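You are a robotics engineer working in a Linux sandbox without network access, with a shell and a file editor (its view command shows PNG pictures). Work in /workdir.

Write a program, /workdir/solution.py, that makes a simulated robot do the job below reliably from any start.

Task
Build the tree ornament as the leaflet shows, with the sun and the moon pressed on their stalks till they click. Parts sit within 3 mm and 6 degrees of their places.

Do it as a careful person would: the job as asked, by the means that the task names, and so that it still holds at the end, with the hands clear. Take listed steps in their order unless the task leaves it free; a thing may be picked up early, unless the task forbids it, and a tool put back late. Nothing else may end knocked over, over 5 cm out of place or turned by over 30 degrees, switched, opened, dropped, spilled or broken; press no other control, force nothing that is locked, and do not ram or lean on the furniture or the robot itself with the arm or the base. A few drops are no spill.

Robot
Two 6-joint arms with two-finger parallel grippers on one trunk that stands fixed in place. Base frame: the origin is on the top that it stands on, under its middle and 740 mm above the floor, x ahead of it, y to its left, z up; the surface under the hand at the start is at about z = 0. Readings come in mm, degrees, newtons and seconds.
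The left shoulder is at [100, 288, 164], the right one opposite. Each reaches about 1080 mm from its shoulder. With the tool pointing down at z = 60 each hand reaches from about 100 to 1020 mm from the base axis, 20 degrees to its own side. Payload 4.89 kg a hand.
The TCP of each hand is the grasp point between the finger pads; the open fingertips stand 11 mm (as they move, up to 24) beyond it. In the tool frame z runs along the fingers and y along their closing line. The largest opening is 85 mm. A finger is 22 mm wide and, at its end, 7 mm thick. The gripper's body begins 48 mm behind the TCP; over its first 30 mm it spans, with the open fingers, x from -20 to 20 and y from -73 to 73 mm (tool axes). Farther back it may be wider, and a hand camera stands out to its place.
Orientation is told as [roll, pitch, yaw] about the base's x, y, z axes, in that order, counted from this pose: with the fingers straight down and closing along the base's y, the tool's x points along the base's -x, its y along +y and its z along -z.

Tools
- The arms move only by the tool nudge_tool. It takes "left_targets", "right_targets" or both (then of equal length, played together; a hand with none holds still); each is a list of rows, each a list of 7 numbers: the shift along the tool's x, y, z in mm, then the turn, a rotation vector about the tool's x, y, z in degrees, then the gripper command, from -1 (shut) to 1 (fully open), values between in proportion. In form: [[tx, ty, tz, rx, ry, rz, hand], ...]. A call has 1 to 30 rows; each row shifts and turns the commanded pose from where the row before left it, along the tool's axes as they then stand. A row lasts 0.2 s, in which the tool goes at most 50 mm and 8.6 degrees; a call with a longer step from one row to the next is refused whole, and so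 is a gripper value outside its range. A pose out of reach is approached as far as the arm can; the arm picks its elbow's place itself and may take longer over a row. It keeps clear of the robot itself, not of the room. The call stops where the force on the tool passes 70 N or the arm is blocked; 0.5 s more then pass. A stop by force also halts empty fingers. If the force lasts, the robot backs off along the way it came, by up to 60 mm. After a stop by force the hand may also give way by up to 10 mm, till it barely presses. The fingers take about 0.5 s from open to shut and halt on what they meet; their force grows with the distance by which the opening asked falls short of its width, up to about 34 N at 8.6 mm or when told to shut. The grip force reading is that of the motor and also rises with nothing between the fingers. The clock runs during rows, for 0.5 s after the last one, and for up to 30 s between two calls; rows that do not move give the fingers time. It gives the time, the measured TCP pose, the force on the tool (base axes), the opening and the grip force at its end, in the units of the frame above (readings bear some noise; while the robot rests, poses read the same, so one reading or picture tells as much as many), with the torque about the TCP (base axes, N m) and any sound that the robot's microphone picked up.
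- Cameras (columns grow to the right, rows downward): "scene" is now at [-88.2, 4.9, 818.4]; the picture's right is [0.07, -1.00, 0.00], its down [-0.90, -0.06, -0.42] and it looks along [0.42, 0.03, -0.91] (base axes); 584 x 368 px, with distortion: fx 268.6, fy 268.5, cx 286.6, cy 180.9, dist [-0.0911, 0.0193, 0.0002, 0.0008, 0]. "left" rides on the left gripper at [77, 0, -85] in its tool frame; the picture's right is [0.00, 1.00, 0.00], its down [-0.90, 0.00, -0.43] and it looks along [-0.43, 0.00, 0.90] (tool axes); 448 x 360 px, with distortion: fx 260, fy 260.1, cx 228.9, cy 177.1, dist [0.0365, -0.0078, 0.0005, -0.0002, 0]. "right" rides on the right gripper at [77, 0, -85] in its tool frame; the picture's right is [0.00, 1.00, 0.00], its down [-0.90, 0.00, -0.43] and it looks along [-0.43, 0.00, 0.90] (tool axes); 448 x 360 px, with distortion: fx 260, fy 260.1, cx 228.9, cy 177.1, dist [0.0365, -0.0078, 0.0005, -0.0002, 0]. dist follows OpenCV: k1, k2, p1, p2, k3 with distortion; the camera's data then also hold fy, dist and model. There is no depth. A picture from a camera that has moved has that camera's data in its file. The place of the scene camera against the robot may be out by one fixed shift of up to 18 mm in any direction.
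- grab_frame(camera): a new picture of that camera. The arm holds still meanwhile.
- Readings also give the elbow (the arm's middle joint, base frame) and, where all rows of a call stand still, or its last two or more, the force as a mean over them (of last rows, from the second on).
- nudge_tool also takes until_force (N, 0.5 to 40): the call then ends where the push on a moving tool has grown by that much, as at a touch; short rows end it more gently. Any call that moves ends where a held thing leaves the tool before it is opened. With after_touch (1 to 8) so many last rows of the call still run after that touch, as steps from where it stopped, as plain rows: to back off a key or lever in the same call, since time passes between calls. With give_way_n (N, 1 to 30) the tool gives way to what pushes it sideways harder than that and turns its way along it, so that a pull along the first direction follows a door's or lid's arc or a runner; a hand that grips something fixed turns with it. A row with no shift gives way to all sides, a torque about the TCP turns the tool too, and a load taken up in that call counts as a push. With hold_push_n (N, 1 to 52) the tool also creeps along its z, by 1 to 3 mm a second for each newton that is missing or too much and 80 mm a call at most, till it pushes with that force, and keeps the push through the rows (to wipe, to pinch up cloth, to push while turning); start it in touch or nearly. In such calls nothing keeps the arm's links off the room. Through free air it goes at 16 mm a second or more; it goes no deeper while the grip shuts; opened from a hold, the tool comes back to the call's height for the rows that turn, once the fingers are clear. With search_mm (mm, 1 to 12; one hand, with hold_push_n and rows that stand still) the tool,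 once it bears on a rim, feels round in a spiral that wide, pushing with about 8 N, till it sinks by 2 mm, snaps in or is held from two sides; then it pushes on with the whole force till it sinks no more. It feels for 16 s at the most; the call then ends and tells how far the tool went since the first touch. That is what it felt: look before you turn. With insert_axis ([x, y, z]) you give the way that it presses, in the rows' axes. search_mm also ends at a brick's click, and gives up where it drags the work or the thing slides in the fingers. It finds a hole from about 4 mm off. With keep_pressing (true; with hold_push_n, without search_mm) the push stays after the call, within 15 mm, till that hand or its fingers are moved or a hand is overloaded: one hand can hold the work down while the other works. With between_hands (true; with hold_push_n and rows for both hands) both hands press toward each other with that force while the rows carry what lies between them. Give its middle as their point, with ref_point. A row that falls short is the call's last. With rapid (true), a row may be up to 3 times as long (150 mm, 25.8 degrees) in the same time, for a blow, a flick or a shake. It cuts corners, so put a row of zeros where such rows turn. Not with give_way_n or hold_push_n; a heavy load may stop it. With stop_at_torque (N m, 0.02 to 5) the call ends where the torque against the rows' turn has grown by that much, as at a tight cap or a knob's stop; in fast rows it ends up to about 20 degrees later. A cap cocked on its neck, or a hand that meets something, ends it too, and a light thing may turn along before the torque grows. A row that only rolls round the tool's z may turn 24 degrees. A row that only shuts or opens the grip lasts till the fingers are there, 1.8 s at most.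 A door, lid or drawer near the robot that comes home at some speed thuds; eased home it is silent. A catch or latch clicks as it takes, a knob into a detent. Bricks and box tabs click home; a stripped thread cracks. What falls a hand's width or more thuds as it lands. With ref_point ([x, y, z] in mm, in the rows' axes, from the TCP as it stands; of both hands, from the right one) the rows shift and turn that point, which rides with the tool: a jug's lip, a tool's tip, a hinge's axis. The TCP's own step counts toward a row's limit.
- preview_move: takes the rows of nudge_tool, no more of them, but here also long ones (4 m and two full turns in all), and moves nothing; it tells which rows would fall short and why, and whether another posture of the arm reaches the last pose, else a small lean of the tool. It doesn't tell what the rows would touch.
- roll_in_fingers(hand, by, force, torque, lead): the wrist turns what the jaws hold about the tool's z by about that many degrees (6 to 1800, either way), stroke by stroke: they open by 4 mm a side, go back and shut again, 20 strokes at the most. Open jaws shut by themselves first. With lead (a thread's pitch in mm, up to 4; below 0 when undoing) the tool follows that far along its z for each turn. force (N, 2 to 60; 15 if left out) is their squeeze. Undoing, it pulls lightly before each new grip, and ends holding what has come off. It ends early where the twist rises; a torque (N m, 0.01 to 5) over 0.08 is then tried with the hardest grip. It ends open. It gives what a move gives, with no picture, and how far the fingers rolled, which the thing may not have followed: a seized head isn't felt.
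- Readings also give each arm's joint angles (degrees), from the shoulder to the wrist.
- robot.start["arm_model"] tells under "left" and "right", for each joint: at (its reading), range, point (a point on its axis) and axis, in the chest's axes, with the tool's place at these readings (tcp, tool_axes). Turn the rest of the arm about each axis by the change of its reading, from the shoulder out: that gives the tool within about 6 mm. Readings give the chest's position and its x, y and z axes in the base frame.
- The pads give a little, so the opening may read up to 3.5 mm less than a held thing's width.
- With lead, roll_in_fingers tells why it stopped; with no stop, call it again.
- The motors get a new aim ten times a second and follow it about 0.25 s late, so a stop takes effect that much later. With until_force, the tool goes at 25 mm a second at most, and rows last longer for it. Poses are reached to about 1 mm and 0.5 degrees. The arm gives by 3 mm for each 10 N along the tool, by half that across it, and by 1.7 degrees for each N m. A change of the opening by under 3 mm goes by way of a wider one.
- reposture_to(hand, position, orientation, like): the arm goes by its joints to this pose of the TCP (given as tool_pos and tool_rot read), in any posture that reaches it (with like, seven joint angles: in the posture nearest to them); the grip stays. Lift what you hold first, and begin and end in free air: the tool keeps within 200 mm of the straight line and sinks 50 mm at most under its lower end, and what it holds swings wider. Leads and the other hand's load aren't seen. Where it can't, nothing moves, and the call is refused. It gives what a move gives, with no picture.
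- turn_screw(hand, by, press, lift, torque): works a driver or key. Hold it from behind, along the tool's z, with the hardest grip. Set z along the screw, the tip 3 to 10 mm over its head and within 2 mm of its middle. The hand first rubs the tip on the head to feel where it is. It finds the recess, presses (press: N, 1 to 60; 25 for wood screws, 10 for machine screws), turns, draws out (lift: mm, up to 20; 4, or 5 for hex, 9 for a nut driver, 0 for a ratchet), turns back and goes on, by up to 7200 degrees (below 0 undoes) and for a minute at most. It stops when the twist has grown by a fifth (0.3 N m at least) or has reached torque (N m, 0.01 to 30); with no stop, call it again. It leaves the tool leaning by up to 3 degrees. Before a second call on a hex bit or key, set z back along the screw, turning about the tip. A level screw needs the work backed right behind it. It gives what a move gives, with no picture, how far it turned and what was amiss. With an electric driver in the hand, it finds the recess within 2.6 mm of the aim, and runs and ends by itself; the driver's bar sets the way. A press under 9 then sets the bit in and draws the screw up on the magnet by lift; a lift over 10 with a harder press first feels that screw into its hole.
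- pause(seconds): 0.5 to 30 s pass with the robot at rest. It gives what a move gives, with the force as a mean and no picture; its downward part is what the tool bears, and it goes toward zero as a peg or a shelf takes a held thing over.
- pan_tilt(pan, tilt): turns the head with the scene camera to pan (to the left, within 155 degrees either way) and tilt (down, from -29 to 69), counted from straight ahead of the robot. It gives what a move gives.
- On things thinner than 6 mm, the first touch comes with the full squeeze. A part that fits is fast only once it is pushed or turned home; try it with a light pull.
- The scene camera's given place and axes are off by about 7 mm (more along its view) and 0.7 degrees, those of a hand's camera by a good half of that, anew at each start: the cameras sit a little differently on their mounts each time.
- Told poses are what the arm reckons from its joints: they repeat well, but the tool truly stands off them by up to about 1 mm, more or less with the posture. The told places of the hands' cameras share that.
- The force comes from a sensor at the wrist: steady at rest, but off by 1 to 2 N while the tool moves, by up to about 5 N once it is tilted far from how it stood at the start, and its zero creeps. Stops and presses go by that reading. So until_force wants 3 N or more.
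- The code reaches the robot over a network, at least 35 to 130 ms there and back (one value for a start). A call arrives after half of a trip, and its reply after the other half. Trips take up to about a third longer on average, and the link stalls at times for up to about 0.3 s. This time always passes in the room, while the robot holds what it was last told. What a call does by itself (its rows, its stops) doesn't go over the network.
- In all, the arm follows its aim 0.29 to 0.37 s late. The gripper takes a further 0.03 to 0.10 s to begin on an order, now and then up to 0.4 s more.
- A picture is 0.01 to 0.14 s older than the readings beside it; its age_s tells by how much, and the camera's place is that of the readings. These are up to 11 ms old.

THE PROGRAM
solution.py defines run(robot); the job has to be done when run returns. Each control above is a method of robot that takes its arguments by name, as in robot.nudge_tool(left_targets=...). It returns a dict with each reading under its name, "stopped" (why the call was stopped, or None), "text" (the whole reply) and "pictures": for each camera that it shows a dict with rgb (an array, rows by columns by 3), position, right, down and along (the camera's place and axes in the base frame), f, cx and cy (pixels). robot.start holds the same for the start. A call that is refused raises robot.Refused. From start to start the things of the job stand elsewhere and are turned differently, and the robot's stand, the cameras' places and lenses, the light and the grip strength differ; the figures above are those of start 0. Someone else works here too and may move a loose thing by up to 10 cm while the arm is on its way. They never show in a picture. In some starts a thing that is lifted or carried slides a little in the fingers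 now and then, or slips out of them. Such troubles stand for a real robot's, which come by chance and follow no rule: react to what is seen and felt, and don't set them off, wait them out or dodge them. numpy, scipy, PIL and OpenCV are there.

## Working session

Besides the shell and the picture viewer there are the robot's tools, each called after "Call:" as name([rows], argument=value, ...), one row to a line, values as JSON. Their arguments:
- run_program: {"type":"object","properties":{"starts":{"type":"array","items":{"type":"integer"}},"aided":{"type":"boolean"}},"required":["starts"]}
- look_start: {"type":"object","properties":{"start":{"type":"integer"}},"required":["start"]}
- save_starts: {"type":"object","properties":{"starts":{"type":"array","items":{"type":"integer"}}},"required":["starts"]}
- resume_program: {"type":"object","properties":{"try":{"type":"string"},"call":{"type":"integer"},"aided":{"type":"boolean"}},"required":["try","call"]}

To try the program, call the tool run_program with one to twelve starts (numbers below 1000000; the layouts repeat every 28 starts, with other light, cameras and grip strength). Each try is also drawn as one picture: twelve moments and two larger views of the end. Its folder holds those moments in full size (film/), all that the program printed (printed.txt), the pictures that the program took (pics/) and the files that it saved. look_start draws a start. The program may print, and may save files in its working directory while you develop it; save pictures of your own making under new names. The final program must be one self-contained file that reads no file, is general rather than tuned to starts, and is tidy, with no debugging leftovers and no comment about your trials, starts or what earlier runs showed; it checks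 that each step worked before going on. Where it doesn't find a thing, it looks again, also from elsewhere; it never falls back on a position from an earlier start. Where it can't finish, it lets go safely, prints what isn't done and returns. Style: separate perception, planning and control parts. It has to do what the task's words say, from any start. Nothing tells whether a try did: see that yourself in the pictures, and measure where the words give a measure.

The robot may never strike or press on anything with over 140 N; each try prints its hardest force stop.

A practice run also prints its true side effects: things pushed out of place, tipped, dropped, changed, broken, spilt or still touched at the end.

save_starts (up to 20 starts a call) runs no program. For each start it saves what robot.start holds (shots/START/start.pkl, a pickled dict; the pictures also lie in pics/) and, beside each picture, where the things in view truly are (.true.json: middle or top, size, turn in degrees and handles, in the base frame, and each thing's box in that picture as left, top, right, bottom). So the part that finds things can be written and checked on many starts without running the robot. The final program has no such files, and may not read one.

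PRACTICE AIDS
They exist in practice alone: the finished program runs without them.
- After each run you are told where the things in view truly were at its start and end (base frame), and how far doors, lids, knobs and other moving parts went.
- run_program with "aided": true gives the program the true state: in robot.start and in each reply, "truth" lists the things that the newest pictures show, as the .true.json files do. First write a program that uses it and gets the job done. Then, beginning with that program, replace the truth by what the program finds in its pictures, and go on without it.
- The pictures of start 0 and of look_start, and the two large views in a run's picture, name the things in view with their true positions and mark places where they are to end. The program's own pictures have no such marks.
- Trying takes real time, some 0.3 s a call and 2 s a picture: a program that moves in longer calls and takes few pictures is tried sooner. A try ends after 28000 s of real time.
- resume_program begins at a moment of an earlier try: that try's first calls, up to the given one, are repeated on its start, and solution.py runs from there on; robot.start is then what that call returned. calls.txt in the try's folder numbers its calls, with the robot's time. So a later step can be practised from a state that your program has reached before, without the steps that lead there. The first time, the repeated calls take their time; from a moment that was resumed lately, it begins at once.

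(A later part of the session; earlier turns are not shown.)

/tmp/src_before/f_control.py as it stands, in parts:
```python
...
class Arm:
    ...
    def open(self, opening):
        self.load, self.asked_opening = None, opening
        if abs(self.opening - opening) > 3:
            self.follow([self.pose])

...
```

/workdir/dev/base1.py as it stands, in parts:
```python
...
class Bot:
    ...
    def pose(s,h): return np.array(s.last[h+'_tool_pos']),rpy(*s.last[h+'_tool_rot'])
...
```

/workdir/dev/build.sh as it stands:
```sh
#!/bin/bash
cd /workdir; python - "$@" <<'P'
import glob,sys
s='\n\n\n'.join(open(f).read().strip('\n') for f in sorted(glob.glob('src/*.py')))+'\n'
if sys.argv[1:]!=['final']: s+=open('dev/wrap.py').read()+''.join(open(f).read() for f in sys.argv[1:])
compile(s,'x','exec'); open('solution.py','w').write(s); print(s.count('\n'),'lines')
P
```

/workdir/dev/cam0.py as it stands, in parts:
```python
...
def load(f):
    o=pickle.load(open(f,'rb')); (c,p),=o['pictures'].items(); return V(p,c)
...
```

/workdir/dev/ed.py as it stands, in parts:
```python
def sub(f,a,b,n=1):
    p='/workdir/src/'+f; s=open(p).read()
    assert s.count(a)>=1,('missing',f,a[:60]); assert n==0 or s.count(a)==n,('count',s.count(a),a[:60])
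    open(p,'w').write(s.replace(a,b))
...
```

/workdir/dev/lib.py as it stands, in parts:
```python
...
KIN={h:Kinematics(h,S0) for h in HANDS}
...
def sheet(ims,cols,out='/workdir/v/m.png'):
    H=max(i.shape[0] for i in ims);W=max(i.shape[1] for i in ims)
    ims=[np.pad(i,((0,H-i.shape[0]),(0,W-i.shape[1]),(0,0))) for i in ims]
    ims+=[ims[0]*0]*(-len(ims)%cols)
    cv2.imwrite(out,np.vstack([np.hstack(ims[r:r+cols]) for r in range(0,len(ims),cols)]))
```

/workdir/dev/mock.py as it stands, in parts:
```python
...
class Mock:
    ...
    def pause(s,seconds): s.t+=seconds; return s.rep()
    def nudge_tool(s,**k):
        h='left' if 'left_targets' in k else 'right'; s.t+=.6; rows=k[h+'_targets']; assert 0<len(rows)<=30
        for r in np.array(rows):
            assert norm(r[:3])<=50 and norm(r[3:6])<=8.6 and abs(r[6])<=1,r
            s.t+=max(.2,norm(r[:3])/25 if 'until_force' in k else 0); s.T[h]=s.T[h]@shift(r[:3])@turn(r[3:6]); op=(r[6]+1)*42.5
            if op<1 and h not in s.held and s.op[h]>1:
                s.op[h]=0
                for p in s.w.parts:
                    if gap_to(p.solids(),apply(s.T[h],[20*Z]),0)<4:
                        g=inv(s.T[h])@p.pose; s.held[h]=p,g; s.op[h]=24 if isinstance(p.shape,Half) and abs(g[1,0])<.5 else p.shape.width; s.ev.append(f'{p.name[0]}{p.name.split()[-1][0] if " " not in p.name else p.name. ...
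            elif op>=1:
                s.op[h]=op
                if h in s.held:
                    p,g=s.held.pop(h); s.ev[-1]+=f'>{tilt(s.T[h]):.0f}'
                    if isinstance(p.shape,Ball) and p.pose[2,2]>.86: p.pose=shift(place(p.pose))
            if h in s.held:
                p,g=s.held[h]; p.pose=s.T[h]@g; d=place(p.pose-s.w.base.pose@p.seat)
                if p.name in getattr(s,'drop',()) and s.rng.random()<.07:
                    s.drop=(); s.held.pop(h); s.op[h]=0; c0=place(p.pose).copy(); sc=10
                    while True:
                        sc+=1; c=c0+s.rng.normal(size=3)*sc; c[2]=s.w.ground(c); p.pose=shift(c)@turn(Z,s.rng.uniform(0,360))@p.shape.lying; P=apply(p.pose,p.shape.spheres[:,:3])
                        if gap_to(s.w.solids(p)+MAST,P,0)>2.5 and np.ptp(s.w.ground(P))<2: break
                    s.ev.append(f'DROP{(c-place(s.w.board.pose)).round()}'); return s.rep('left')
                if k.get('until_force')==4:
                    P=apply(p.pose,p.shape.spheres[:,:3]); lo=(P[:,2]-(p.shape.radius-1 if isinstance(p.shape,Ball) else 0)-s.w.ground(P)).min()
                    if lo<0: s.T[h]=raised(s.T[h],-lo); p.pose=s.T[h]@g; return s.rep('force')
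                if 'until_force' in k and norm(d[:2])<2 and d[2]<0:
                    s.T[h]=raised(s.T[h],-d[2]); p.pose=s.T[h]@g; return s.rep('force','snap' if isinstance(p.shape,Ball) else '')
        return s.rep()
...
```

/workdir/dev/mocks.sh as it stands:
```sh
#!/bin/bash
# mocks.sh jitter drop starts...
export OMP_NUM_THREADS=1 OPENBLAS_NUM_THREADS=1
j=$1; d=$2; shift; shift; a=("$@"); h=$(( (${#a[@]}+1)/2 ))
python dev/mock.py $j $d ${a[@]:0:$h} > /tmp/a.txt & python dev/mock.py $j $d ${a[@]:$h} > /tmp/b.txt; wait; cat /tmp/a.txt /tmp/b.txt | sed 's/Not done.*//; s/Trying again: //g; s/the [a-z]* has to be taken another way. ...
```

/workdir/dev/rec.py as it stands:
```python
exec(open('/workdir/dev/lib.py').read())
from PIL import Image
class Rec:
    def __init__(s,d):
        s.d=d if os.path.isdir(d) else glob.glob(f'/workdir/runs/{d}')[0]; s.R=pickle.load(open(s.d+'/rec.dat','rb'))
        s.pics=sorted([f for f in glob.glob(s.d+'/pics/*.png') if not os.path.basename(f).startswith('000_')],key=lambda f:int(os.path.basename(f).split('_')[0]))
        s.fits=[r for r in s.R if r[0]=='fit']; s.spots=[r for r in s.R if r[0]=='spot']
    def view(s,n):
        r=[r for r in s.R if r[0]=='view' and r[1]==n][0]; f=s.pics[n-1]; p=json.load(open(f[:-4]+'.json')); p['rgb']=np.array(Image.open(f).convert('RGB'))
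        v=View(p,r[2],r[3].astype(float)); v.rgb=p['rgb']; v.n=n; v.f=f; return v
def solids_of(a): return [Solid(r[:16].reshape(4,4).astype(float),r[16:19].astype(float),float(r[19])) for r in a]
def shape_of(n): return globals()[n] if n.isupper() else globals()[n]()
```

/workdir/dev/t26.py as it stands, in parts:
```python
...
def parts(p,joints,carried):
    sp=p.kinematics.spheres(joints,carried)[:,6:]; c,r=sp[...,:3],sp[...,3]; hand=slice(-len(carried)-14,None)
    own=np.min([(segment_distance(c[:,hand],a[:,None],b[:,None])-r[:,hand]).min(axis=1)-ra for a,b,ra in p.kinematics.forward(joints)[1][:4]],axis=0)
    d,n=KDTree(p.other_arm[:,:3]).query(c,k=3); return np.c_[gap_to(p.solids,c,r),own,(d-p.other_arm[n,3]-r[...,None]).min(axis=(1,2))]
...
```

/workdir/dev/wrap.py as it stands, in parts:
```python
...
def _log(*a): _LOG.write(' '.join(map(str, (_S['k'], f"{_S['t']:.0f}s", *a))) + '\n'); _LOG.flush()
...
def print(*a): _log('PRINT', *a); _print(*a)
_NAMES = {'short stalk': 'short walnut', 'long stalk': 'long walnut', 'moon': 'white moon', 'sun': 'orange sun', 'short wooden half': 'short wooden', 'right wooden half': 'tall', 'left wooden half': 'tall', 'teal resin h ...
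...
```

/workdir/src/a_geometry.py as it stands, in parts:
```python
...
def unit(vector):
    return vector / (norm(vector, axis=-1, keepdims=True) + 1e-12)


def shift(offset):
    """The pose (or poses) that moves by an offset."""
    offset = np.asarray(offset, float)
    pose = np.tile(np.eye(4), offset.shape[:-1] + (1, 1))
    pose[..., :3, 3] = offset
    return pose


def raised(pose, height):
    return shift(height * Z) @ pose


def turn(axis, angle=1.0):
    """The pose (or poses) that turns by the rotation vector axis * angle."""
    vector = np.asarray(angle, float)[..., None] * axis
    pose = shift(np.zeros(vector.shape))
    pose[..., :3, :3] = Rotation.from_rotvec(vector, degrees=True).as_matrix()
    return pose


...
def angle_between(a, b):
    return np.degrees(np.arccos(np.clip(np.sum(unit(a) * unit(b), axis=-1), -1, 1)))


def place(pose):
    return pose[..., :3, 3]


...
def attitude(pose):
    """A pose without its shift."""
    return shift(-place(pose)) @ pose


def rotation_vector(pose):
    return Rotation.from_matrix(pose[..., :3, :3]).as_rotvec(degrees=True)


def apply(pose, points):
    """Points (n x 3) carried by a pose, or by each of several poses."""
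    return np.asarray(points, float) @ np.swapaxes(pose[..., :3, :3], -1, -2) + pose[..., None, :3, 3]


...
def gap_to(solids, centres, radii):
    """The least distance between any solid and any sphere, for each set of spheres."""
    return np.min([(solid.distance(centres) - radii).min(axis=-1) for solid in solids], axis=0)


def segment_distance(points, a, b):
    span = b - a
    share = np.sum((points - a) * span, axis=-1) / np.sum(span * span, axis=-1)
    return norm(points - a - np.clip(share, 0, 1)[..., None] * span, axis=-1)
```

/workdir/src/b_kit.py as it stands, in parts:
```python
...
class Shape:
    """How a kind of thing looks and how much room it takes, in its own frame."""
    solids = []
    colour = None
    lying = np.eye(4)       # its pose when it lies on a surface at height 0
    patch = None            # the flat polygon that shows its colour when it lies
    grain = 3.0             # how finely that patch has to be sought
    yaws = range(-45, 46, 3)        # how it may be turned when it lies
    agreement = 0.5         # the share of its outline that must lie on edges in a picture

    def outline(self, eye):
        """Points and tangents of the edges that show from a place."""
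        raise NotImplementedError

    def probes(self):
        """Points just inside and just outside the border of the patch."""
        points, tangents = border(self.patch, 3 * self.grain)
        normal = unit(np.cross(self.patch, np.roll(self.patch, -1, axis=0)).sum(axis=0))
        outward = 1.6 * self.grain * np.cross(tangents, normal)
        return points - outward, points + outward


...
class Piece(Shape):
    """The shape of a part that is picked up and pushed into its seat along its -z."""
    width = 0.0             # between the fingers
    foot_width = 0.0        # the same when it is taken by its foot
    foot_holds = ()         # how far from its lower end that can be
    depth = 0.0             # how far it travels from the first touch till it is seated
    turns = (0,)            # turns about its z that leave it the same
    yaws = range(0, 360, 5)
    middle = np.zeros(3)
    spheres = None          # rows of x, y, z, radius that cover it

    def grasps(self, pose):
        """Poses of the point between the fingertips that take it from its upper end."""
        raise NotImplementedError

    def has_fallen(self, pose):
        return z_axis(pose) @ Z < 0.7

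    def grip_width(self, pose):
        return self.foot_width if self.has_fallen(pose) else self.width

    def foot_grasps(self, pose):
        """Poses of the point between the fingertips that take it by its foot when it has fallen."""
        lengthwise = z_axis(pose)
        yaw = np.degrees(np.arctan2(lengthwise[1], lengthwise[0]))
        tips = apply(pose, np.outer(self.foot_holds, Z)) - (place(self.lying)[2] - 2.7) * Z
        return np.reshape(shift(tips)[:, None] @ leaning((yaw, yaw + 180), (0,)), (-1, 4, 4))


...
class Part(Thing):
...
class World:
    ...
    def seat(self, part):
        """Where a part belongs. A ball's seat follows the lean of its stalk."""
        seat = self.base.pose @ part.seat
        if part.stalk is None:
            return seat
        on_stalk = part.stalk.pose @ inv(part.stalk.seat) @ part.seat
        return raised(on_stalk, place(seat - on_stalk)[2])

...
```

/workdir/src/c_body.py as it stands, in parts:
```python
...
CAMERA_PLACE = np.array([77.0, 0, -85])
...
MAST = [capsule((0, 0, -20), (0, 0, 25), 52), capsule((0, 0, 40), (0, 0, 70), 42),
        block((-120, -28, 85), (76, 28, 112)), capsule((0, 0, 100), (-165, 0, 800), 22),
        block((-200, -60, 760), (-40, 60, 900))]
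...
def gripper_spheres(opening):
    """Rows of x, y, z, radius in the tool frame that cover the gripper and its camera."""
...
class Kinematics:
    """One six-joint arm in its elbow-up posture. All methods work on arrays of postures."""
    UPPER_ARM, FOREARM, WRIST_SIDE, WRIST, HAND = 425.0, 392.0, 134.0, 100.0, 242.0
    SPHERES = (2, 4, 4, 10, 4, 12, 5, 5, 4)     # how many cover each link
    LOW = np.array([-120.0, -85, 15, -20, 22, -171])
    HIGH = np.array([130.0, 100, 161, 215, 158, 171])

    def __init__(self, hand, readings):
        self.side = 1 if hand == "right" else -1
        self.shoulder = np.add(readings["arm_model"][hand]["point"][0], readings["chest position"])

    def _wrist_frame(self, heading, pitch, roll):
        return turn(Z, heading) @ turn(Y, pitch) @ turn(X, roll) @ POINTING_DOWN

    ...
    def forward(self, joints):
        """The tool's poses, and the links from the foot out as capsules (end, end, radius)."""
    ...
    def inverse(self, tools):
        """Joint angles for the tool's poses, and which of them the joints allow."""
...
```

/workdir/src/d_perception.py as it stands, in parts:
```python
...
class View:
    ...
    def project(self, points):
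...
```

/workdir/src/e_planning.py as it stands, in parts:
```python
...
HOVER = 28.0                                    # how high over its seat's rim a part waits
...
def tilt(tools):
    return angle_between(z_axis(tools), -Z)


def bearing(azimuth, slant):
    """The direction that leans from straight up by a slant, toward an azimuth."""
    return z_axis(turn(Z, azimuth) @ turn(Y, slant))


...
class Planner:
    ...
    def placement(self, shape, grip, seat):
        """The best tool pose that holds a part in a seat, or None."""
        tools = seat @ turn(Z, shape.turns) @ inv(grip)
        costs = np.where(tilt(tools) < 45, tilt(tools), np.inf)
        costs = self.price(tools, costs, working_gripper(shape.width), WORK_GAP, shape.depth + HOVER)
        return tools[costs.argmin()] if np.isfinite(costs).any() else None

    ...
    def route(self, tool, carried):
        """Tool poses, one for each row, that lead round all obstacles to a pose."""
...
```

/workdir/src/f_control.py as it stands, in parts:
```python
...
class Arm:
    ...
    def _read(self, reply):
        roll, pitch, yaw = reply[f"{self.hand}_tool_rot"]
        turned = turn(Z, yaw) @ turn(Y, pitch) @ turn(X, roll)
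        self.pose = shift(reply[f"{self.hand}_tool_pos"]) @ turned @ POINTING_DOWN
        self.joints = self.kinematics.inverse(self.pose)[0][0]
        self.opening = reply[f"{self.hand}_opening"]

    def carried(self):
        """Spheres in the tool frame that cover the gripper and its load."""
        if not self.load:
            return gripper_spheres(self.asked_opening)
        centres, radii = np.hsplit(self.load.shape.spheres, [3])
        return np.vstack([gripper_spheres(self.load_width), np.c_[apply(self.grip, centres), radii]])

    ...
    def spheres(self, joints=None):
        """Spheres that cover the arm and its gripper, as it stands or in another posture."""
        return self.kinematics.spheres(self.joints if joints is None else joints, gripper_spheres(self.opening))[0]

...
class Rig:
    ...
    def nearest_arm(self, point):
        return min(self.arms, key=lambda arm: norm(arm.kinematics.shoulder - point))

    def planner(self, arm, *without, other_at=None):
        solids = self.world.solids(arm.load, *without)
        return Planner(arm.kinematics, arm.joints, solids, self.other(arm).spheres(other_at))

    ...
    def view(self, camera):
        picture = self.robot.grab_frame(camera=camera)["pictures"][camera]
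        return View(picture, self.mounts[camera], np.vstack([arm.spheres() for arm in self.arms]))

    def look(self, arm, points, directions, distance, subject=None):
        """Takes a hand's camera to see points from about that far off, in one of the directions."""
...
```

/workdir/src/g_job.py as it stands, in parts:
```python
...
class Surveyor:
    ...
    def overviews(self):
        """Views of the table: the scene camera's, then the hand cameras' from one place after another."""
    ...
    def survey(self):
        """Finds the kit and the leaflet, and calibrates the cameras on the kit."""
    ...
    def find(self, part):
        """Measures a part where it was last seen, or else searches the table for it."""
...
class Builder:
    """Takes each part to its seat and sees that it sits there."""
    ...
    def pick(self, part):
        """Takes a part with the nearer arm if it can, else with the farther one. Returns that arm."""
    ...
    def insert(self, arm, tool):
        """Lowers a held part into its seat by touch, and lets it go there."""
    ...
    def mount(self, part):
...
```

```bash
cd /workdir && export OMP_NUM_THREADS=1 && cat > dev/t30.py <<'P'
exec(open('/workdir/dev/rec.py').read())
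import re
C=shift(CAMERA_PLACE); C[:3,:3]=np.c_[[0,1,0],[-.903,0,-.43],[-.43,0,.903]]
CASES=[]
for d in sorted(glob.glob('runs/015*')):
    for l in open(d+'/log.txt'):
        if 'out of reach' in l:
            k=int(l.split()[0]); h={'l':'left','r':'right'}[l.split()[2]]; pos=np.array(re.search(r'\[(.*?)\]',l)[1].split(),float); op=float(re.search(r'op (\S+)',l)[1])
            r=Rec(d); f=[x for x in r.fits if x[1]<=k][-1]
            pics=[p for p in r.pics if h in p]; n=f[2][-1]+(len(f[2])>1); v=r.view(n); T=shift(pos)@attitude(v.told@inv(C)); CASES.append((d[-7:],h,T,op))
for kind,h,P,op,oj,oop,text in pickle.load(open('runs/014_start24/self.dat','rb')):
    m=re.search(r'\(row (\d+): ([^;]*); short by ([\d.]+) mm',text)
    if kind=='own':
        r=int(m[1])-1; CASES.append(('x',h,shift(unit(place(P[r-1]-P[r]))*float(m[3]))@P[r],op))
pickle.dump(CASES,open('/tmp/cases.pkl','wb'))
for nm,h,T,op in CASES:
    k=KIN[h]; j=k.inverse(T)[0]; g=gripper_spheres(op); sp=k.spheres(j,g)[0]; c,ra=sp[:,:3],sp[:,3]; n0=len(sp)-len(g)-14
    D=np.array([segment_distance(c[n0:],a,b)-ra[n0:]-rr for a,b,rr in k.forward(j)[1][:4]]); i,q=np.unravel_index(D.argmin(),D.shape)
    F=shift(k.shoulder)@turn(Z,k.side*j[0,0]); loc=apply(inv(F),c[n0+q][None])[0]*(1,k.side,1)
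    if nm!='x' or D.min()>23: print(nm,h[0],f'{D.min():.1f} link{i} sph{q-14} r{ra[n0+q]}',loc.round(),j[0].round(),f'tilt {tilt(T):.0f}', round(gap_to(MAST,c[6:],ra[6:])))
P
python dev/t30.py
```

```text
start27 l 33.8 link3 sph-9 r40.0 [ 76. 134. 120.] [ 45. -28. 159. 126.  96.  38.] tilt 7 113
_start3 r 34.6 link3 sph-9 r40.0 [ 62. 134. 129.] [  21.  -35.  159.  124.   89. -121.] tilt 1 166
_start3 r 36.1 link3 sph-9 r40.0 [ 70. 134. 126.] [ 26. -32. 159. 127.  92.  50.] tilt 2 141
_start3 r 35.6 link3 sph-9 r40.0 [ 65. 134. 129.] [ 23. -34. 159. 125.  90.  52.] tilt 0 142
_start3 r 36.4 link3 sph-9 r40.0 [ 65. 134. 130.] [ 23. -34. 159. 125.  90.  52.] tilt 0 142
_start3 r 37.6 link3 sph-9 r40.0 [ 61. 134. 134.] [ 16. -36. 159. 120.  86.  45.] tilt 5 153
start42 l 37.4 link3 sph-9 r40.0 [ 73. 134. 127.] [ 73. -30. 159. 117. 104. 144.] tilt 19 105
start43 r 37.0 link1 sph-14 r40.0 [ 71. -13. 136.] [  40.  -40.  159.  116.   93. -126.] tilt 4 126
start43 r 38.5 link1 sph-14 r40.0 [ 68. -13. 140.] [  36.  -41.  159.  113.   90. -135.] tilt 5 126
start43 r 33.6 link2 sph50 r28.0 [121. 146.  -7.] [  36.  -40.  159.  114.   90. -161.] tilt 5 125
start43 r 31.2 link2 sph50 r28.0 [119. 148.  -8.] [  34.  -41.  159.  114.   90. -161.] tilt 5 127
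start43 r 31.3 link2 sph50 r28.0 [119. 156.  -4.] [  33.  -42.  159.  112.   89. -151.] tilt 5 128
start43 r 36.6 link2 sph50 r28.0 [124. 142.  -7.] [  38.  -40.  159.  115.   92. -162.] tilt 4 124
start47 r 37.7 link1 sph-14 r40.0 [ 67. -13. 139.] [  41.  -41.  159.  114.   93. -125.] tilt 4 127
start47 r 40.3 link3 sph-9 r40.0 [ 55. 134. 140.] [  41.  -39.  158.  115.   94. -121.] tilt 6 127
start47 r 28.7 link2 sph50 r28.0 [117. 147.  -3.] [  36.  -42.  158.  111.   90. -160.] tilt 5 127
start47 r 39.4 link3 sph-9 r40.0 [ 62. 134. 135.] [  46.  -36.  158.  119.   96. -156.] tilt 7 121
start47 r 38.7 link3 sph-9 r40.0 [ 59. 134. 136.] [  43.  -37.  158.  117.   95. -161.] tilt 6 123
start47 r 32.5 link2 sph50 r28.0 [120. 143.  -4.] [  38.  -41.  158.  113.   92. -161.] tilt 4 126
x r 26.0 link2 sph19 r12.5 [ 95. 137.  25.] [-13. -50. 149.  94.  91. -74.] tilt 5 173
x r 23.0 link2 sph14 r12.5 [ 88. 142.  38.] [-12. -56. 148.  92.  87. -99.] tilt 3 178
x r 26.5 link2 sph17 r12.5 [ 96. 141.  25.] [-21. -52. 145.  87.  90. -73.] tilt 6 124
x r 23.4 link2 sph15 r12.5 [ 93. 148.  25.] [   1.  -56.  153.  100.   79. -115.] tilt 11 180
x r 26.2 link2 sph50 r28.0 [104. 140.  48.] [-30. -50. 151.  91.  77. 139.] tilt 16 68
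x r 25.5 link2 sph39 r12.5 [ 95. 141.  22.] [  0. -52. 147.  90.  82.  57.] tilt 9 180
x r 23.4 link2 sph20 r12.5 [ 95. 116.   8.] [ 31. -50. 153.  99. 107. -50.] tilt 17 194
x r 23.2 link2 sph50 r28.0 [ 88. 105.  69.] [-29. -62. 152.  93.  95. 156.] tilt 6 95
x r 23.3 link2 sph13 r12.5 [ 96. 113.   4.] [  28.  -35.  146.   89.   95. -105.] tilt 23 179
x r 25.1 link2 sph17 r12.5 [ 97. 137.  14.] [-20. -48. 145.  84.  97. -35.] tilt 14 127
x r 23.4 link2 sph35 r12.5 [ 96. 136.   5.] [ 26. -50. 150.  91. 102. 150.] tilt 15 188
x r 24.7 link2 sph12 r12.5 [ 96. 159. -12.] [ -23.  -41.  147.   87.   76. -146.] tilt 24 105
x r 26.8 link2 sph38 r12.5 [ 96. 150. -26.] [ -6. -33. 147.  87.  78.  35.] tilt 29 178
x r 24.0 link2 sph15 r12.5 [ 88. 133.  40.] [   8.  -56.  150.   95.   83. -118.] tilt 7 180
x r 25.8 link2 sph12 r12.5 [ 98. 141. -12.] [   9.  -38.  146.   88.   82. -135.] tilt 22 180
x r 24.5 link2 sph33 r12.5 [ 96. 152.  10.] [-10. -52. 146.  87.  92. 141.] tilt 8 182
x r 23.2 link2 sph19 r12.5 [ 92. 156.  27.] [ 16. -52. 149.  92.  90. -58.] tilt 5 182
```

```bash
cd /workdir && python - <<'P'
import sys; sys.path.insert(0,'/workdir/dev')
from ed import *
sub('c_body.py','100, 161, 215','100, 157, 215')
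sub('b_kit.py','''    agreement = 0.5         # the share''','''    agreement = 0.75        # the share''')
sub('b_kit.py','''    yaws = range(0, 360, 5)
''','''    yaws = range(0, 360, 5)
    agreement = 0.5
''')
P
python -c "
import json;print([t for t in json.load(open('/workdir/shots/0/pics/000_scene.true.json'))['things'] if 'teal' in t['name']])"
cat > /tmp/x2.py <<'P'

def run(robot):
    b=Builder(robot); w=b.world; S=b.surveyor; rig=b.rig; S.survey(); OUT=[]
    rng=np.random.default_rng(int(abs(robot.start['pictures']['scene']['f']*1e4+robot.start['pictures']['scene']['cx']*1e3)))
    needs={2:0,3:1,7:4,8:6,9:5}
    for i,part in enumerate(w.parts):
      try:
        can=i not in needs or w.parts[needs[i]].stands_in is w.base
        if can and rng.random()<(.6 if i<2 else .4): b.mount(part); continue
        if part.stalk and not can: part.stalk=Part('x',part.stalk.shape,pose=w.base.pose@part.stalk.seat,seat=part.stalk.seat)
        S.find(part); arm=b.pick(part); tool=rig.planner(arm).placement(part.shape,arm.grip,w.seat(part))
        if tool is None: tool=shift(place(w.seat(part)))@attitude(arm.pose)
        P=rig.planner(arm).route(raised(tool,part.shape.depth+HOVER),arm.carried())[:27]; k=int(rng.integers(len(P)))
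        P=np.vstack([P,[P[-1]]*3])[:k+3]; st=inv([arm.pose,*P[:-1]])@P; arm.asked_opening=arm.load_width+6
        cmd=np.where(np.arange(len(P))<k,-1,2*arm.asked_opening/85-1); arm.load=None; part.pose=None
        arm._read(robot.nudge_tool(**{arm.hand+'_targets':np.c_[place(st),rotation_vector(st),cmd].tolist()})); lost=place(arm.pose)
        robot.pause(seconds=3); V=[rig.look(arm,(lost*(1,1,0)+45*Z)[None],Z,330)]; T1=_S['truth']; V.append(next(S.overviews()))
        known=[apply(p.pose,[p.shape.middle])[0] for p in w.parts if p.pose is not None]+[o['t']['centre'] for o in OUT]
        T=[t for t in _S['truth']+T1 if t['name'].startswith(_NAMES[part.name]) and min(norm(np.array(known)-t['centre'],axis=1))>6]
        if not T: _log('DROP',part.name,'UNSEEN',lost); continue
        t=T[0]; c=np.array(t['centre']); _log('DROP',part.name,k,'from',(lost-place(w.board.pose)).round(),'at',(c-place(w.board.pose)).round(),'tilt',t['tilt'])
        OUT.append(dict(i=i,t=t,lost=lost,poses=[x.pose for x in (w.board,w.base,w.leaflet,*w.parts)],views=[v.n for v in V]))
        if part.stalk is None:
            arm=rig.nearest_arm(c); pts=(c+10*Z)[None]; V.append(rig.look(arm,pts,Z,230)); D=bearing(np.arange(0,360,15),40)
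            for _ in range(3):
                V.append(rig.look(arm,pts,D,200)); D=D[angle_between(D,V[-1].eye-c)>50]
                OUT[-1]['views']=[v.n for v in V]
                if not len(D): break
      except Setback as e: _log('ERR',part.name,e)
      _p.dump(OUT,open('drop.dat','wb'))
P
dev/build.sh /tmp/x2.py; (dev/mocks.sh 0 - $(seq 0 27) > /tmp/mock_all.txt 2>&1 &)
```

```text
[{'name': 'teal resin tree half', 'centre': [145.0, -190.0, 54.0], 'size': [56.0, 6.0, 80.0], 'yaw': -90.0, 'tilt': 0, 'foot_top_z': [14.0, 94.0], 'box': [343, 216, 362, 225]}]
1586 lines
```

Call:
run_program(starts=[0,1,6,11,12,13,18,26], aided=true)

```text
start 0: the program ran to its end; ended at 451 s after 254 calls; force stops 0; side effects: none; picture: runs/016_start0/film.png
truly, at the start (base frame, mm): tall wooden tree half middle [335.0, 230.0, 66.0], turned -90.0 degrees; green resin tree half middle [335.0, -190.0, 72.0], turned -90.0 degrees; short wooden tree half middle [145.0, 230.0, 53.0], turned -90.0 degrees; teal resin tree half middle [145.0, -190.0, 54.0], turned -90.0 degrees; tall wooden tree half middle [240.0, 230.0, 66.0], turned -90.0 degrees; green resin tree half middle [240.0, -190.0, 72.0], turned -90.0 degrees; long walnut stalk middle [195.0, -275.0, 86.0], turned -90.0 degrees; orange sun ball middle [343.0, 69.0, 31.0], turned 43.0 degrees; white moon ball middle [7.0, 129.0, 13.0], turned 49.0 degrees; ornament leaflet middle [498.0, 51.0, 133.0], turned -90.0 degrees; red t-shirt middle [517.0, 427.0, 31.0], its own corners (two of the hem, then the upper outer ends) [[595.0, 434.0, 1.0], [523.0, 424.0, 1.0], [466.0, 528.0, 1.0], [571.0, 352.0, 1.0]], the middle of its top edge [433.0, 451.0, 5.0], 20% lying open; blue ornament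 base middle [237.0, 20.0, 28.0], turned -90.0 degrees; ornament parts board middle [235.0, 20.0, 15.0], turned -90.0 degrees
truly, at the end (base frame, mm): tall wooden tree half middle [218.0, 115.0, 77.0], turned -90.0 degrees; green resin tree half middle [312.0, -153.0, 72.0], turned -66.0 degrees; short wooden tree half middle [147.0, 230.0, 53.0], turned -90.0 degrees; teal resin tree half middle [203.0, -225.0, 36.0], turned 114.0 degrees; tall wooden tree half middle [190.0, 254.0, 48.0], turned -89.0 degrees; green resin tree half middle [265.0, 44.0, 92.0], turned -24.0 degrees; long walnut stalk middle [279.0, 73.0, 97.0], turned -34.0 degrees; short walnut stalk middle [277.0, -28.0, 77.0], turned -149.0 degrees; orange sun ball middle [393.0, 66.0, 26.0], turned 63.0 degrees; white moon ball middle [277.0, -28.0, 133.0], turned 79.0 degrees; red t-shirt middle [517.0, 427.0, 31.0], its own corners (two of the hem, then the upper outer ends) [[595.0, 434.0, 1.0], [523.0, 424.0, 1.0], [466.0, 528.0, 1.0], [571.0, 352.0, 1.0]], the middle of its top edge [433.0, 451.0, 5.0], 20% lying open; ornament leaflet middle [498.0, 51.0, 133.0], turned -90.0 degrees

start 1: the program ran to its end; ended at 420 s after 246 calls; force stops 0; side effects: none; picture: runs/016_start1/film.png
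truly, at the start (base frame, mm): tall wooden tree half middle [385.0, 230.0, 66.0], turned -90.0 degrees; green resin tree half middle [385.0, -190.0, 72.0], turned -90.0 degrees; short wooden tree half middle [195.0, 230.0, 53.0], turned -90.0 degrees; teal resin tree half middle [195.0, -190.0, 54.0], turned -90.0 degrees; tall wooden tree half middle [290.0, 230.0, 66.0], turned -90.0 degrees; green resin tree half middle [290.0, -190.0, 72.0], turned -90.0 degrees; long walnut stalk middle [245.0, -275.0, 86.0], turned -90.0 degrees; short walnut stalk middle [245.0, 315.0, 66.0], turned -90.0 degrees; orange sun ball middle [414.0, 145.0, 31.0], turned 101.0 degrees; white moon ball middle [323.0, 207.0, 27.0], turned -167.0 degrees; ornament leaflet middle [566.0, 47.0, 133.0], turned -89.0 degrees; red t-shirt middle [568.0, 427.0, 31.0], its own corners (two of the hem, then the upper outer ends) [[645.0, 434.0, 1.0], [573.0, 424.0, 1.0], [517.0, 528.0, 1.0], [622.0, 352.0, 1.0]], the middle of its top edge [483.0, 451.0, 5.0], 20% lying open; blue ornament base middle [287.0, 20.0, 28.0], turned -90.0 degrees; ornament parts board middle [285.0, 20.0, 15.0], turned -90.0 degrees
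truly, at the end (base frame, mm): tall wooden tree half middle [385.0, 229.0, 66.0], turned -90.0 degrees; green resin tree half middle [378.0, -179.0, 84.0], turned -83.0 degrees; short wooden tree half middle [260.0, 20.0, 64.0], turned -90.0 degrees; teal resin tree half middle [260.0, 20.0, 80.0], turned 0.0 degrees; tall wooden tree half middle [291.0, 172.0, 74.0], turned -89.0 degrees; green resin tree half middle [217.0, -212.0, 27.0], turned 1.0 degrees; long walnut stalk middle [327.0, 68.0, 97.0], turned -60.0 degrees; short walnut stalk middle [463.0, 38.0, 6.0], turned -179.0 degrees; orange sun ball middle [327.0, 68.0, 178.0], turned 85.0 degrees; white moon ball middle [351.0, 159.0, 29.0], turned -168.0 degrees; red t-shirt middle [568.0, 427.0, 31.0], its own corners (two of the hem, then the upper outer ends) [[645.0, 434.0, 1.0], [573.0, 424.0, 1.0], [517.0, 528.0, 1.0], [622.0, 352.0, 1.0]], the middle of its top edge [483.0, 451.0, 5.0], 20% lying open; ornament leaflet middle [566.0, 47.0, 133.0], turned -89.0 degrees

start 6: the program ran to its end; ended at 673 s after 347 calls; force stops 0; side effects: none; picture: runs/016_start6/film.png
truly, at the start (base frame, mm): tall wooden tree half middle [385.0, 180.0, 66.0], turned -90.0 degrees; green resin tree half middle [385.0, -240.0, 72.0], turned -90.0 degrees; short wooden tree half middle [195.0, 180.0, 53.0], turned -90.0 degrees; teal resin tree half middle [195.0, -240.0, 54.0], turned -90.0 degrees; tall wooden tree half middle [290.0, 180.0, 66.0], turned -90.0 degrees; green resin tree half middle [290.0, -240.0, 72.0], turned -90.0 degrees; long walnut stalk middle [245.0, -325.0, 86.0], turned -90.0 degrees; short walnut stalk middle [245.0, 265.0, 66.0], turned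 -90.0 degrees; orange sun ball middle [83.0, 77.0, 17.0], turned 95.0 degrees; white moon ball middle [404.0, 87.0, 27.0], turned 18.0 degrees; ornament leaflet middle [554.0, -65.0, 133.0], turned -87.0 degrees; red t-shirt middle [568.0, 377.0, 31.0], its own corners (two of the hem, then the upper outer ends) [[645.0, 384.0, 1.0], [573.0, 374.0, 1.0], [517.0, 478.0, 1.0], [622.0, 302.0, 1.0]], the middle of its top edge [483.0, 401.0, 5.0], 20% lying open; blue ornament base middle [287.0, -30.0, 28.0], turned -90.0 degrees; ornament parts board middle [285.0, -30.0, 15.0], turned -90.0 degrees
truly, at the end (base frame, mm): tall wooden tree half middle [316.0, 173.0, 32.0], turned -92.0 degrees; green resin tree half middle [268.0, -125.0, 98.0], turned 0.0 degrees; short wooden tree half middle [248.0, 161.0, 26.0], turned -90.0 degrees; teal resin tree half middle [112.0, 21.0, 22.0], turned 113.0 degrees; tall wooden tree half middle [268.0, -125.0, 77.0], turned -90.0 degrees; green resin tree half middle [298.0, -180.0, 68.0], turned -86.0 degrees; long walnut stalk middle [327.0, 18.0, 97.0], turned 57.0 degrees; short walnut stalk middle [315.0, -30.0, 46.0], turned -179.0 degrees; orange sun ball middle [171.0, 70.0, 31.0], turned 85.0 degrees; white moon ball middle [446.0, -49.0, 14.0], turned 43.0 degrees; blue ornament base middle [287.0, -30.0, 28.0], turned -90.0 degrees; ornament parts board middle [285.0, -30.0, 15.0], turned -90.0 degrees; ornament leaflet middle [554.0, -65.0, 133.0], turned -87.0 degrees; red t-shirt middle [568.0, 377.0, 31.0], its own corners (two of the hem, then the upper outer ends) [[645.0, 384.0, 1.0], [573.0, 374.0, 1.0], [517.0, 478.0, 1.0], [622.0, 302.0, 1.0]], the middle of its top edge [483.0, 401.0, 5.0], 20% lying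 open
Trying again: the long stalk did not go into its seat.
Trying again: the long stalk did not go into its seat.
Trying again: the long stalk did not go into its seat.
Trying again: the long stalk did not go into its seat.
Trying again: the long stalk did not go into its seat.
Trying again: the long stalk did not go into its seat.
Trying again: the long stalk did not go into its seat.

start 11: the program ran to its end; ended at 798 s after 455 calls; force stops 0; side effects: none; picture: runs/016_start11/film.png
truly, at the start (base frame, mm): tall wooden tree half middle [435.0, 180.0, 66.0], turned -90.0 degrees; green resin tree half middle [435.0, -240.0, 72.0], turned -90.0 degrees; short wooden tree half middle [245.0, 180.0, 53.0], turned -90.0 degrees; teal resin tree half middle [245.0, -240.0, 54.0], turned -90.0 degrees; tall wooden tree half middle [340.0, 180.0, 66.0], turned -90.0 degrees; green resin tree half middle [340.0, -240.0, 72.0], turned -90.0 degrees; long walnut stalk middle [295.0, -325.0, 86.0], turned -90.0 degrees; short walnut stalk middle [295.0, 265.0, 66.0], turned -90.0 degrees; orange sun ball middle [162.0, 189.0, 17.0], turned -126.0 degrees; white moon ball middle [196.0, -270.0, 27.0], turned 79.0 degrees; ornament leaflet middle [608.0, -62.0, 133.0], turned -92.0 degrees; red t-shirt middle [618.0, 377.0, 31.0], its own corners (two of the hem, then the upper outer ends) [[695.0, 384.0, 1.0], [623.0, 374.0, 1.0], [567.0, 478.0, 1.0], [672.0, 302.0, 1.0]], the middle of its top edge [533.0, 401.0, 5.0], 20% lying open; blue ornament base middle [337.0, -30.0, 28.0], turned -90.0 degrees; ornament parts board middle [335.0, -30.0, 15.0], turned -90.0 degrees
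truly, at the end (base frame, mm): tall wooden tree half middle [276.0, 65.0, 43.0], turned -86.0 degrees; green resin tree half middle [447.0, -401.0, 28.0], turned 93.0 degrees; short wooden tree half middle [303.0, -49.0, 64.0], turned -87.0 degrees; teal resin tree half middle [303.0, -49.0, 80.0], turned 3.0 degrees; tall wooden tree half middle [261.0, -70.0, 40.0], turned -112.0 degrees; green resin tree half middle [405.0, -269.0, 40.0], turned 118.0 degrees; long walnut stalk middle [307.0, -353.0, 86.0], turned -99.0 degrees; short walnut stalk middle [58.0, -92.0, 6.0], turned 5.0 degrees; orange sun ball middle [154.0, 186.0, 17.0], turned -141.0 degrees; white moon ball middle [497.0, -65.0, 13.0], turned 116.0 degrees; red t-shirt middle [618.0, 377.0, 31.0], its own corners (two of the hem, then the upper outer ends) [[695.0, 384.0, 1.0], [623.0, 374.0, 1.0], [567.0, 478.0, 1.0], [672.0, 302.0, 1.0]], the middle of its top edge [533.0, 401.0, 5.0], 20% lying open; ornament leaflet middle [608.0, -62.0, 133.0], turned -92.0 degrees
Trying again: the short wooden half was not found.
Trying again: the short wooden half did not go into its seat.
Trying again: the short wooden half did not go into its seat.
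Trying again: the short wooden half is not where it was expected.
Trying again: the teal resin half does not sit right.
Trying again: the teal resin half does not sit right.
Trying again: the teal resin half does not sit right.

start 12: the program ran to its end; ended at 513 s after 281 calls; force stops 0; side effects: none; picture: runs/016_start12/film.png
truly, at the start (base frame, mm): tall wooden tree half middle [385.0, 180.0, 66.0], turned -90.0 degrees; green resin tree half middle [385.0, -240.0, 72.0], turned -90.0 degrees; short wooden tree half middle [195.0, 180.0, 53.0], turned -90.0 degrees; teal resin tree half middle [195.0, -240.0, 54.0], turned -90.0 degrees; tall wooden tree half middle [290.0, 180.0, 66.0], turned -90.0 degrees; green resin tree half middle [290.0, -240.0, 72.0], turned -90.0 degrees; long walnut stalk middle [245.0, -325.0, 86.0], turned -90.0 degrees; short walnut stalk middle [245.0, 265.0, 66.0], turned -90.0 degrees; white moon ball middle [392.0, -40.0, 27.0], turned -171.0 degrees; ornament leaflet middle [559.0, -70.0, 133.0], turned -92.0 degrees; red t-shirt middle [568.0, 377.0, 31.0], its own corners (two of the hem, then the upper outer ends) [[645.0, 384.0, 1.0], [573.0, 374.0, 1.0], [517.0, 478.0, 1.0], [622.0, 302.0, 1.0]], the middle of its top edge [483.0, 401.0, 5.0], 20% lying open; blue ornament base middle [287.0, -30.0, 28.0], turned -90.0 degrees; ornament parts board middle [285.0, -30.0, 15.0], turned -90.0 degrees
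truly, at the end (base frame, mm): tall wooden tree half middle [267.0, 65.0, 77.0], turned -90.0 degrees; green resin tree half middle [268.0, -125.0, 98.0], turned 0.0 degrees; short wooden tree half middle [259.0, -30.0, 64.0], turned -90.0 degrees; teal resin tree half middle [259.0, -30.0, 80.0], turned 0.0 degrees; tall wooden tree half middle [268.0, -125.0, 77.0], turned -90.0 degrees; green resin tree half middle [208.0, 69.0, 37.0], turned 72.0 degrees; long walnut stalk middle [327.0, 18.0, 97.0], turned -30.0 degrees; short walnut stalk middle [264.0, 145.0, 21.0], turned 52.0 degrees; orange sun ball middle [327.0, 212.0, 31.0], turned -100.0 degrees; white moon ball middle [338.0, -71.0, 53.0], turned -171.0 degrees; blue ornament base middle [287.0, -30.0, 28.0], turned -90.0 degrees; ornament parts board middle [285.0, -30.0, 15.0], turned -90.0 degrees; ornament leaflet middle [559.0, -70.0, 133.0], turned -92.0 degrees; red t-shirt middle [568.0, 377.0, 31.0], its own corners (two of the hem, then the upper outer ends) [[645.0, 384.0, 1.0], [573.0, 374.0, 1.0], [517.0, 478.0, 1.0], [622.0, 302.0, 1.0]], the middle of its top edge [483.0, 401.0, 5.0], 20% lying open

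start 13: the program ran to its end; ended at 433 s after 238 calls; force stops 0; side effects: none; picture: runs/016_start13/film.png
truly, at the start (base frame, mm): tall wooden tree half middle [385.0, 180.0, 66.0], turned -90.0 degrees; green resin tree half middle [385.0, -240.0, 72.0], turned -90.0 degrees; short wooden tree half middle [195.0, 180.0, 53.0], turned -90.0 degrees; teal resin tree half middle [195.0, -240.0, 54.0], turned -90.0 degrees; tall wooden tree half middle [290.0, 180.0, 66.0], turned -90.0 degrees; green resin tree half middle [290.0, -240.0, 72.0], turned -90.0 degrees; long walnut stalk middle [245.0, -325.0, 86.0], turned -90.0 degrees; short walnut stalk middle [245.0, 265.0, 66.0], turned -90.0 degrees; orange sun ball middle [339.0, 225.0, 31.0], turned -43.0 degrees; white moon ball middle [240.0, 191.0, 27.0], turned 136.0 degrees; ornament leaflet middle [571.0, -1.0, 133.0], turned -89.0 degrees; red t-shirt middle [568.0, 377.0, 31.0], its own corners (two of the hem, then the upper outer ends) [[645.0, 384.0, 1.0], [573.0, 374.0, 1.0], [517.0, 478.0, 1.0], [622.0, 302.0, 1.0]], the middle of its top edge [483.0, 401.0, 5.0], 20% lying open; blue ornament base middle [287.0, -30.0, 28.0], turned -90.0 degrees; ornament parts board middle [285.0, -30.0, 15.0], turned -90.0 degrees
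truly, at the end (base frame, mm): tall wooden tree half middle [385.0, 180.0, 66.0], turned -89.0 degrees; green resin tree half middle [483.0, -250.0, 3.0], turned -127.0 degrees; short wooden tree half middle [301.0, 3.0, 43.0], turned -90.0 degrees; teal resin tree half middle [241.0, -164.0, 80.0], turned -49.0 degrees; tall wooden tree half middle [265.0, -125.0, 77.0], turned -90.0 degrees; green resin tree half middle [282.0, 108.0, 43.0], turned -4.0 degrees; long walnut stalk middle [362.0, -200.0, 22.0], turned 137.0 degrees; short walnut stalk middle [327.0, -78.0, 77.0], turned -120.0 degrees; orange sun ball middle [351.0, 152.0, 31.0], turned -46.0 degrees; white moon ball middle [250.0, 170.0, 27.0], turned 143.0 degrees; red t-shirt middle [568.0, 377.0, 31.0], its own corners (two of the hem, then the upper outer ends) [[645.0, 384.0, 1.0], [573.0, 374.0, 1.0], [517.0, 478.0, 1.0], [622.0, 302.0, 1.0]], the middle of its top edge [483.0, 401.0, 5.0], 20% lying open

start 18: the program ran to its end; ended at 440 s after 248 calls; force stops 0; side effects: none; picture: runs/016_start18/film.png
truly, at the start (base frame, mm): tall wooden tree half middle [385.0, 230.0, 66.0], turned -90.0 degrees; green resin tree half middle [385.0, -190.0, 72.0], turned -90.0 degrees; short wooden tree half middle [195.0, 230.0, 53.0], turned -90.0 degrees; teal resin tree half middle [195.0, -190.0, 54.0], turned -90.0 degrees; tall wooden tree half middle [290.0, 230.0, 66.0], turned -90.0 degrees; green resin tree half middle [290.0, -190.0, 72.0], turned -90.0 degrees; long walnut stalk middle [245.0, -275.0, 86.0], turned -90.0 degrees; short walnut stalk middle [245.0, 315.0, 66.0], turned -90.0 degrees; orange sun ball middle [402.0, 59.0, 31.0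], turned -60.0 degrees; white moon ball middle [101.0, 189.0, 13.0], turned -38.0 degrees; ornament leaflet middle [563.0, 54.0, 133.0], turned -85.0 degrees; red t-shirt middle [568.0, 427.0, 31.0], its own corners (two of the hem, then the upper outer ends) [[645.0, 434.0, 1.0], [573.0, 424.0, 1.0], [517.0, 528.0, 1.0], [622.0, 352.0, 1.0]], the middle of its top edge [483.0, 451.0, 5.0], 20% lying open; blue ornament base middle [287.0, 20.0, 28.0], turned -90.0 degrees; ornament parts board middle [285.0, 20.0, 15.0], turned -90.0 degrees
truly, at the end (base frame, mm): tall wooden tree half middle [315.0, 210.0, 30.0], turned -90.0 degrees; green resin tree half middle [266.0, -75.0, 98.0], turned 0.0 degrees; short wooden tree half middle [259.0, 2.0, 65.0], turned -89.0 degrees; teal resin tree half middle [220.0, -125.0, 56.0], turned -89.0 degrees; tall wooden tree half middle [266.0, -75.0, 77.0], turned -90.0 degrees; green resin tree half middle [324.0, -53.0, 96.0], turned -51.0 degrees; long walnut stalk middle [440.0, 0.0, 6.0], turned -176.0 degrees; short walnut stalk middle [329.0, -25.0, 77.0], turned -148.0 degrees; orange sun ball middle [20.0, 69.0, 18.0], turned -80.0 degrees; white moon ball middle [332.0, -22.0, 133.0], turned -21.0 degrees; blue ornament base middle [287.0, 20.0, 28.0], turned -90.0 degrees; ornament parts board middle [285.0, 20.0, 15.0], turned -90.0 degrees; ornament leaflet middle [563.0, 54.0, 133.0], turned -85.0 degrees; red t-shirt middle [568.0, 427.0, 31.0], its own corners (two of the hem, then the upper outer ends) [[645.0, 434.0, 1.0], [573.0, 424.0, 1.0], [517.0, 528.0, 1.0], [622.0, 352.0, 1.0]], the middle of its top edge [483.0, 451.0, 5.0], 20% lying open

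start 26: the program ran to its end; ended at 442 s after 239 calls; force stops 0; side effects: none; picture: runs/016_start26/film.png
truly, at the start (base frame, mm): tall wooden tree half middle [335.0, 230.0, 66.0], turned -90.0 degrees; green resin tree half middle [335.0, -190.0, 72.0], turned -90.0 degrees; short wooden tree half middle [145.0, 230.0, 53.0], turned -90.0 degrees; teal resin tree half middle [145.0, -190.0, 54.0], turned -90.0 degrees; tall wooden tree half middle [240.0, 230.0, 66.0], turned -90.0 degrees; green resin tree half middle [240.0, -190.0, 72.0], turned -90.0 degrees; long walnut stalk middle [195.0, -275.0, 86.0], turned -90.0 degrees; orange sun ball middle [93.0, -141.0, 31.0], turned 65.0 degrees; white moon ball middle [62.0, 197.0, 13.0], turned -91.0 degrees; ornament leaflet middle [502.0, 18.0, 133.0], turned -88.0 degrees; red t-shirt middle [518.0, 427.0, 31.0], its own corners (two of the hem, then the upper outer ends) [[595.0, 434.0, 1.0], [523.0, 424.0, 1.0], [467.0, 528.0, 1.0], [572.0, 352.0, 1.0]], the middle of its top edge [433.0, 451.0, 5.0], 20% lying open; blue ornament base middle [237.0, 20.0, 28.0], turned -90.0 degrees
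truly, at the end (base frame, mm): tall wooden tree half middle [335.0, 230.0, 66.0], turned -90.0 degrees; green resin tree half middle [327.0, -176.0, 84.0], turned -80.0 degrees; short wooden tree half middle [253.0, 45.0, 43.0], turned -98.0 degrees; teal resin tree half middle [142.0, -190.0, 54.0], turned -90.0 degrees; tall wooden tree half middle [161.0, 183.0, 29.0], turned 135.0 degrees; green resin tree half middle [229.0, 90.0, 98.0], turned -6.0 degrees; long walnut stalk middle [281.0, 71.0, 97.0], turned -34.0 degrees; short walnut stalk middle [277.0, -28.0, 77.0], turned -146.0 degrees; orange sun ball middle [-125.0, -259.0, 17.0], turned -149.0 degrees; white moon ball middle [35.0, 164.0, 13.0], turned -2.0 degrees; red t-shirt middle [518.0, 427.0, 31.0], its own corners (two of the hem, then the upper outer ends) [[595.0, 434.0, 1.0], [523.0, 424.0, 1.0], [467.0, 528.0, 1.0], [572.0, 352.0, 1.0]], the middle of its top edge [433.0, 451.0, 5.0], 20% lying open
```

```bash
cd /workdir && export OMP_NUM_THREADS=1 && awk 'NF>7' /tmp/mock_all.txt | grep -i "giving\|no \|there"; for d in runs/016*; do echo -n "${d##*start}: "; grep "DROP\|s ERR" $d/log.txt | sed 's/^[0-9]* [0-9]*s DROP //; s/\.\([] ]\)/\1/g; s/  */ /g; s/\[ /[/g; s/ half//; s/from //' | tr '\n' ';'; echo; done
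cat > dev/t31.py <<'P'
exec(open('/workdir/dev/rec.py').read())
ims=[]
for d in sorted(glob.glob('runs/016*')):
    r=Rec(d)
    for o in pickle.load(open(d+'/drop.dat','rb')):
        if o['i'] in (2,3): continue
        v=r.view(o['views'][min(3,len(o['views'])-1)]); c=v.project(np.array([o['t']['centre']]))[0]
        im=cv2.getRectSubPix(np.ascontiguousarray(v.rgb[...,::-1]),(190,190),tuple(c)); cv2.putText(im,f"{d.split('start')[1]}:{o['i']} t{o['t']['tilt']}",(2,12),0,.45,(0,0,255),1); ims.append(im)
sheet(ims,8)
P
python dev/t31.py
```

```text
0: sun UNSEEN [277.2 68.9 224.6];short wooden UNSEEN [196 128.3 163.3];right wooden UNSEEN [207.6 80.4 230.6];teal resin UNSEEN [189.4 -93.6 207.8];left resin UNSEEN [228 90.2 279.8];right resin UNSEEN [283 -120.5 225.8];
1: short stalk UNSEEN [327.4 -27.6 147.2];moon UNSEEN [358 77.4 242.2];right wooden UNSEEN [258.1 74.3 217.4];left wooden UNSEEN [315.7 150.3 160.3];left resin UNSEEN [250.5 -46.7 281.2];right resin UNSEEN [352 -143 208.4];
11: short stalk UNSEEN [376.6 -78 150.7];long stalk UNSEEN [223.5 -269.3 256.8];moon UNSEEN [379.7 -73.1 188.4];0 0s ERR sun the fingers met something on their way to the sun;right wooden UNSEEN [314.9 -144 166.6];left wooden UNSEEN [306.2 45.8 165.5];left resin UNSEEN [359.8 -112.1 238.9];right resin UNSEEN [412.5 -218 201.9];
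12: short stalk UNSEEN [304.8 113.5 216.6];moon UNSEEN [326.4 -78.4 185.8];sun UNSEEN [327.2 24.9 223.3];left resin UNSEEN [267.7 64.6 276.2];
13: long stalk UNSEEN [349.2 -155.5 251.6];moon UNSEEN [266.5 119.6 149.1];sun UNSEEN [338.5 48.4 208.7];short wooden UNSEEN [259 -30.2 139.2];left wooden UNSEEN [315.4 101.1 160 ];teal resin UNSEEN [256.6 -103.3 238.5];left resin UNSEEN [267 65.8 274.1];right resin UNSEEN [286.7 -133 261.7];
18: long stalk UNSEEN [341.5 -0.2 245.9];sun UNSEEN [326.4 69 224.8];short wooden UNSEEN [257.6 20 139.7];left wooden UNSEEN [290.8 131.9 162.5];teal resin UNSEEN [232.2 -79.1 229.5];left resin UNSEEN [305.2 3.1 284.3];
26: moon UNSEEN [137 107.1 140 ];sun UNSEEN [211.1 -1.5 187.8];short wooden UNSEEN [208.2 19.3 139.9];right wooden UNSEEN [220.8 -45.6 184.6];left wooden UNSEEN [265.9 150.1 160.9];teal resin UNSEEN [167.6 -146.6 183.6];left resin UNSEEN [216.4 115.3 273.9];right resin UNSEEN [302.3 -143.1 210 ];
6: short stalk UNSEEN [328 -68.6 156 ];moon UNSEEN [367.9 -14.7 157.2];sun UNSEEN [270.6 30.5 201.5];short wooden UNSEEN [251.9 31.3 151.5];left wooden UNSEEN [293.4 81.1 164.1];teal resin UNSEEN [256.1 -53.1 226.9];left resin UNSEEN [313.6 -141 250.9];Traceback (most recent call last):
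  File "/workdir/dev/t31.py", line 4, in <module>
    r=Rec(d)
  File "<string>", line 5, in __init__
FileNotFoundError: [Errno 2] No such file or directory: 'runs/016_start0/rec.dat'
```

```bash
cd /workdir && export OMP_NUM_THREADS=1 && ls runs/016_start6/film | tr '\n' ' '; ls runs/016_start6/pics | tail -4 | tr '\n' ' '; python - <<'P'
import cv2,glob,numpy as np
ims=[]
for s in (0,1,6,11,13,26):
    f=sorted(glob.glob(f'runs/016_start{s}/film/*'))
    im=cv2.imread(f'runs/016_start{s}/film.png'); print(im.shape,end=' ')
    p=sorted(glob.glob(f'runs/016_start{s}/pics/*_scene.png'))[-1]; im=cv2.imread(p)[140:270,170:430]; ims.append(cv2.resize(im,None,fx=2.6,fy=2.6,interpolation=cv2.INTER_CUBIC))
cv2.imwrite('v/m.png',np.vstack([np.hstack(ims[i:i+2]) for i in (0,2,4)]))
P
```

```text
00_0s.png 01_30s.png 02_59s.png 03_95s.png 04_142s.png 05_209s.png 06_265s.png 07_383s.png 08_478s.png 09_588s.png 10_627s.png 11_673s.png 389_right.json 389_right.png 392_right.json 392_right.png (1000, 1280, 3) (1000, 1280, 3) (1000, 1280, 3) (1000, 1280, 3) (1000, 1280, 3) (1000, 1280, 3) 
```

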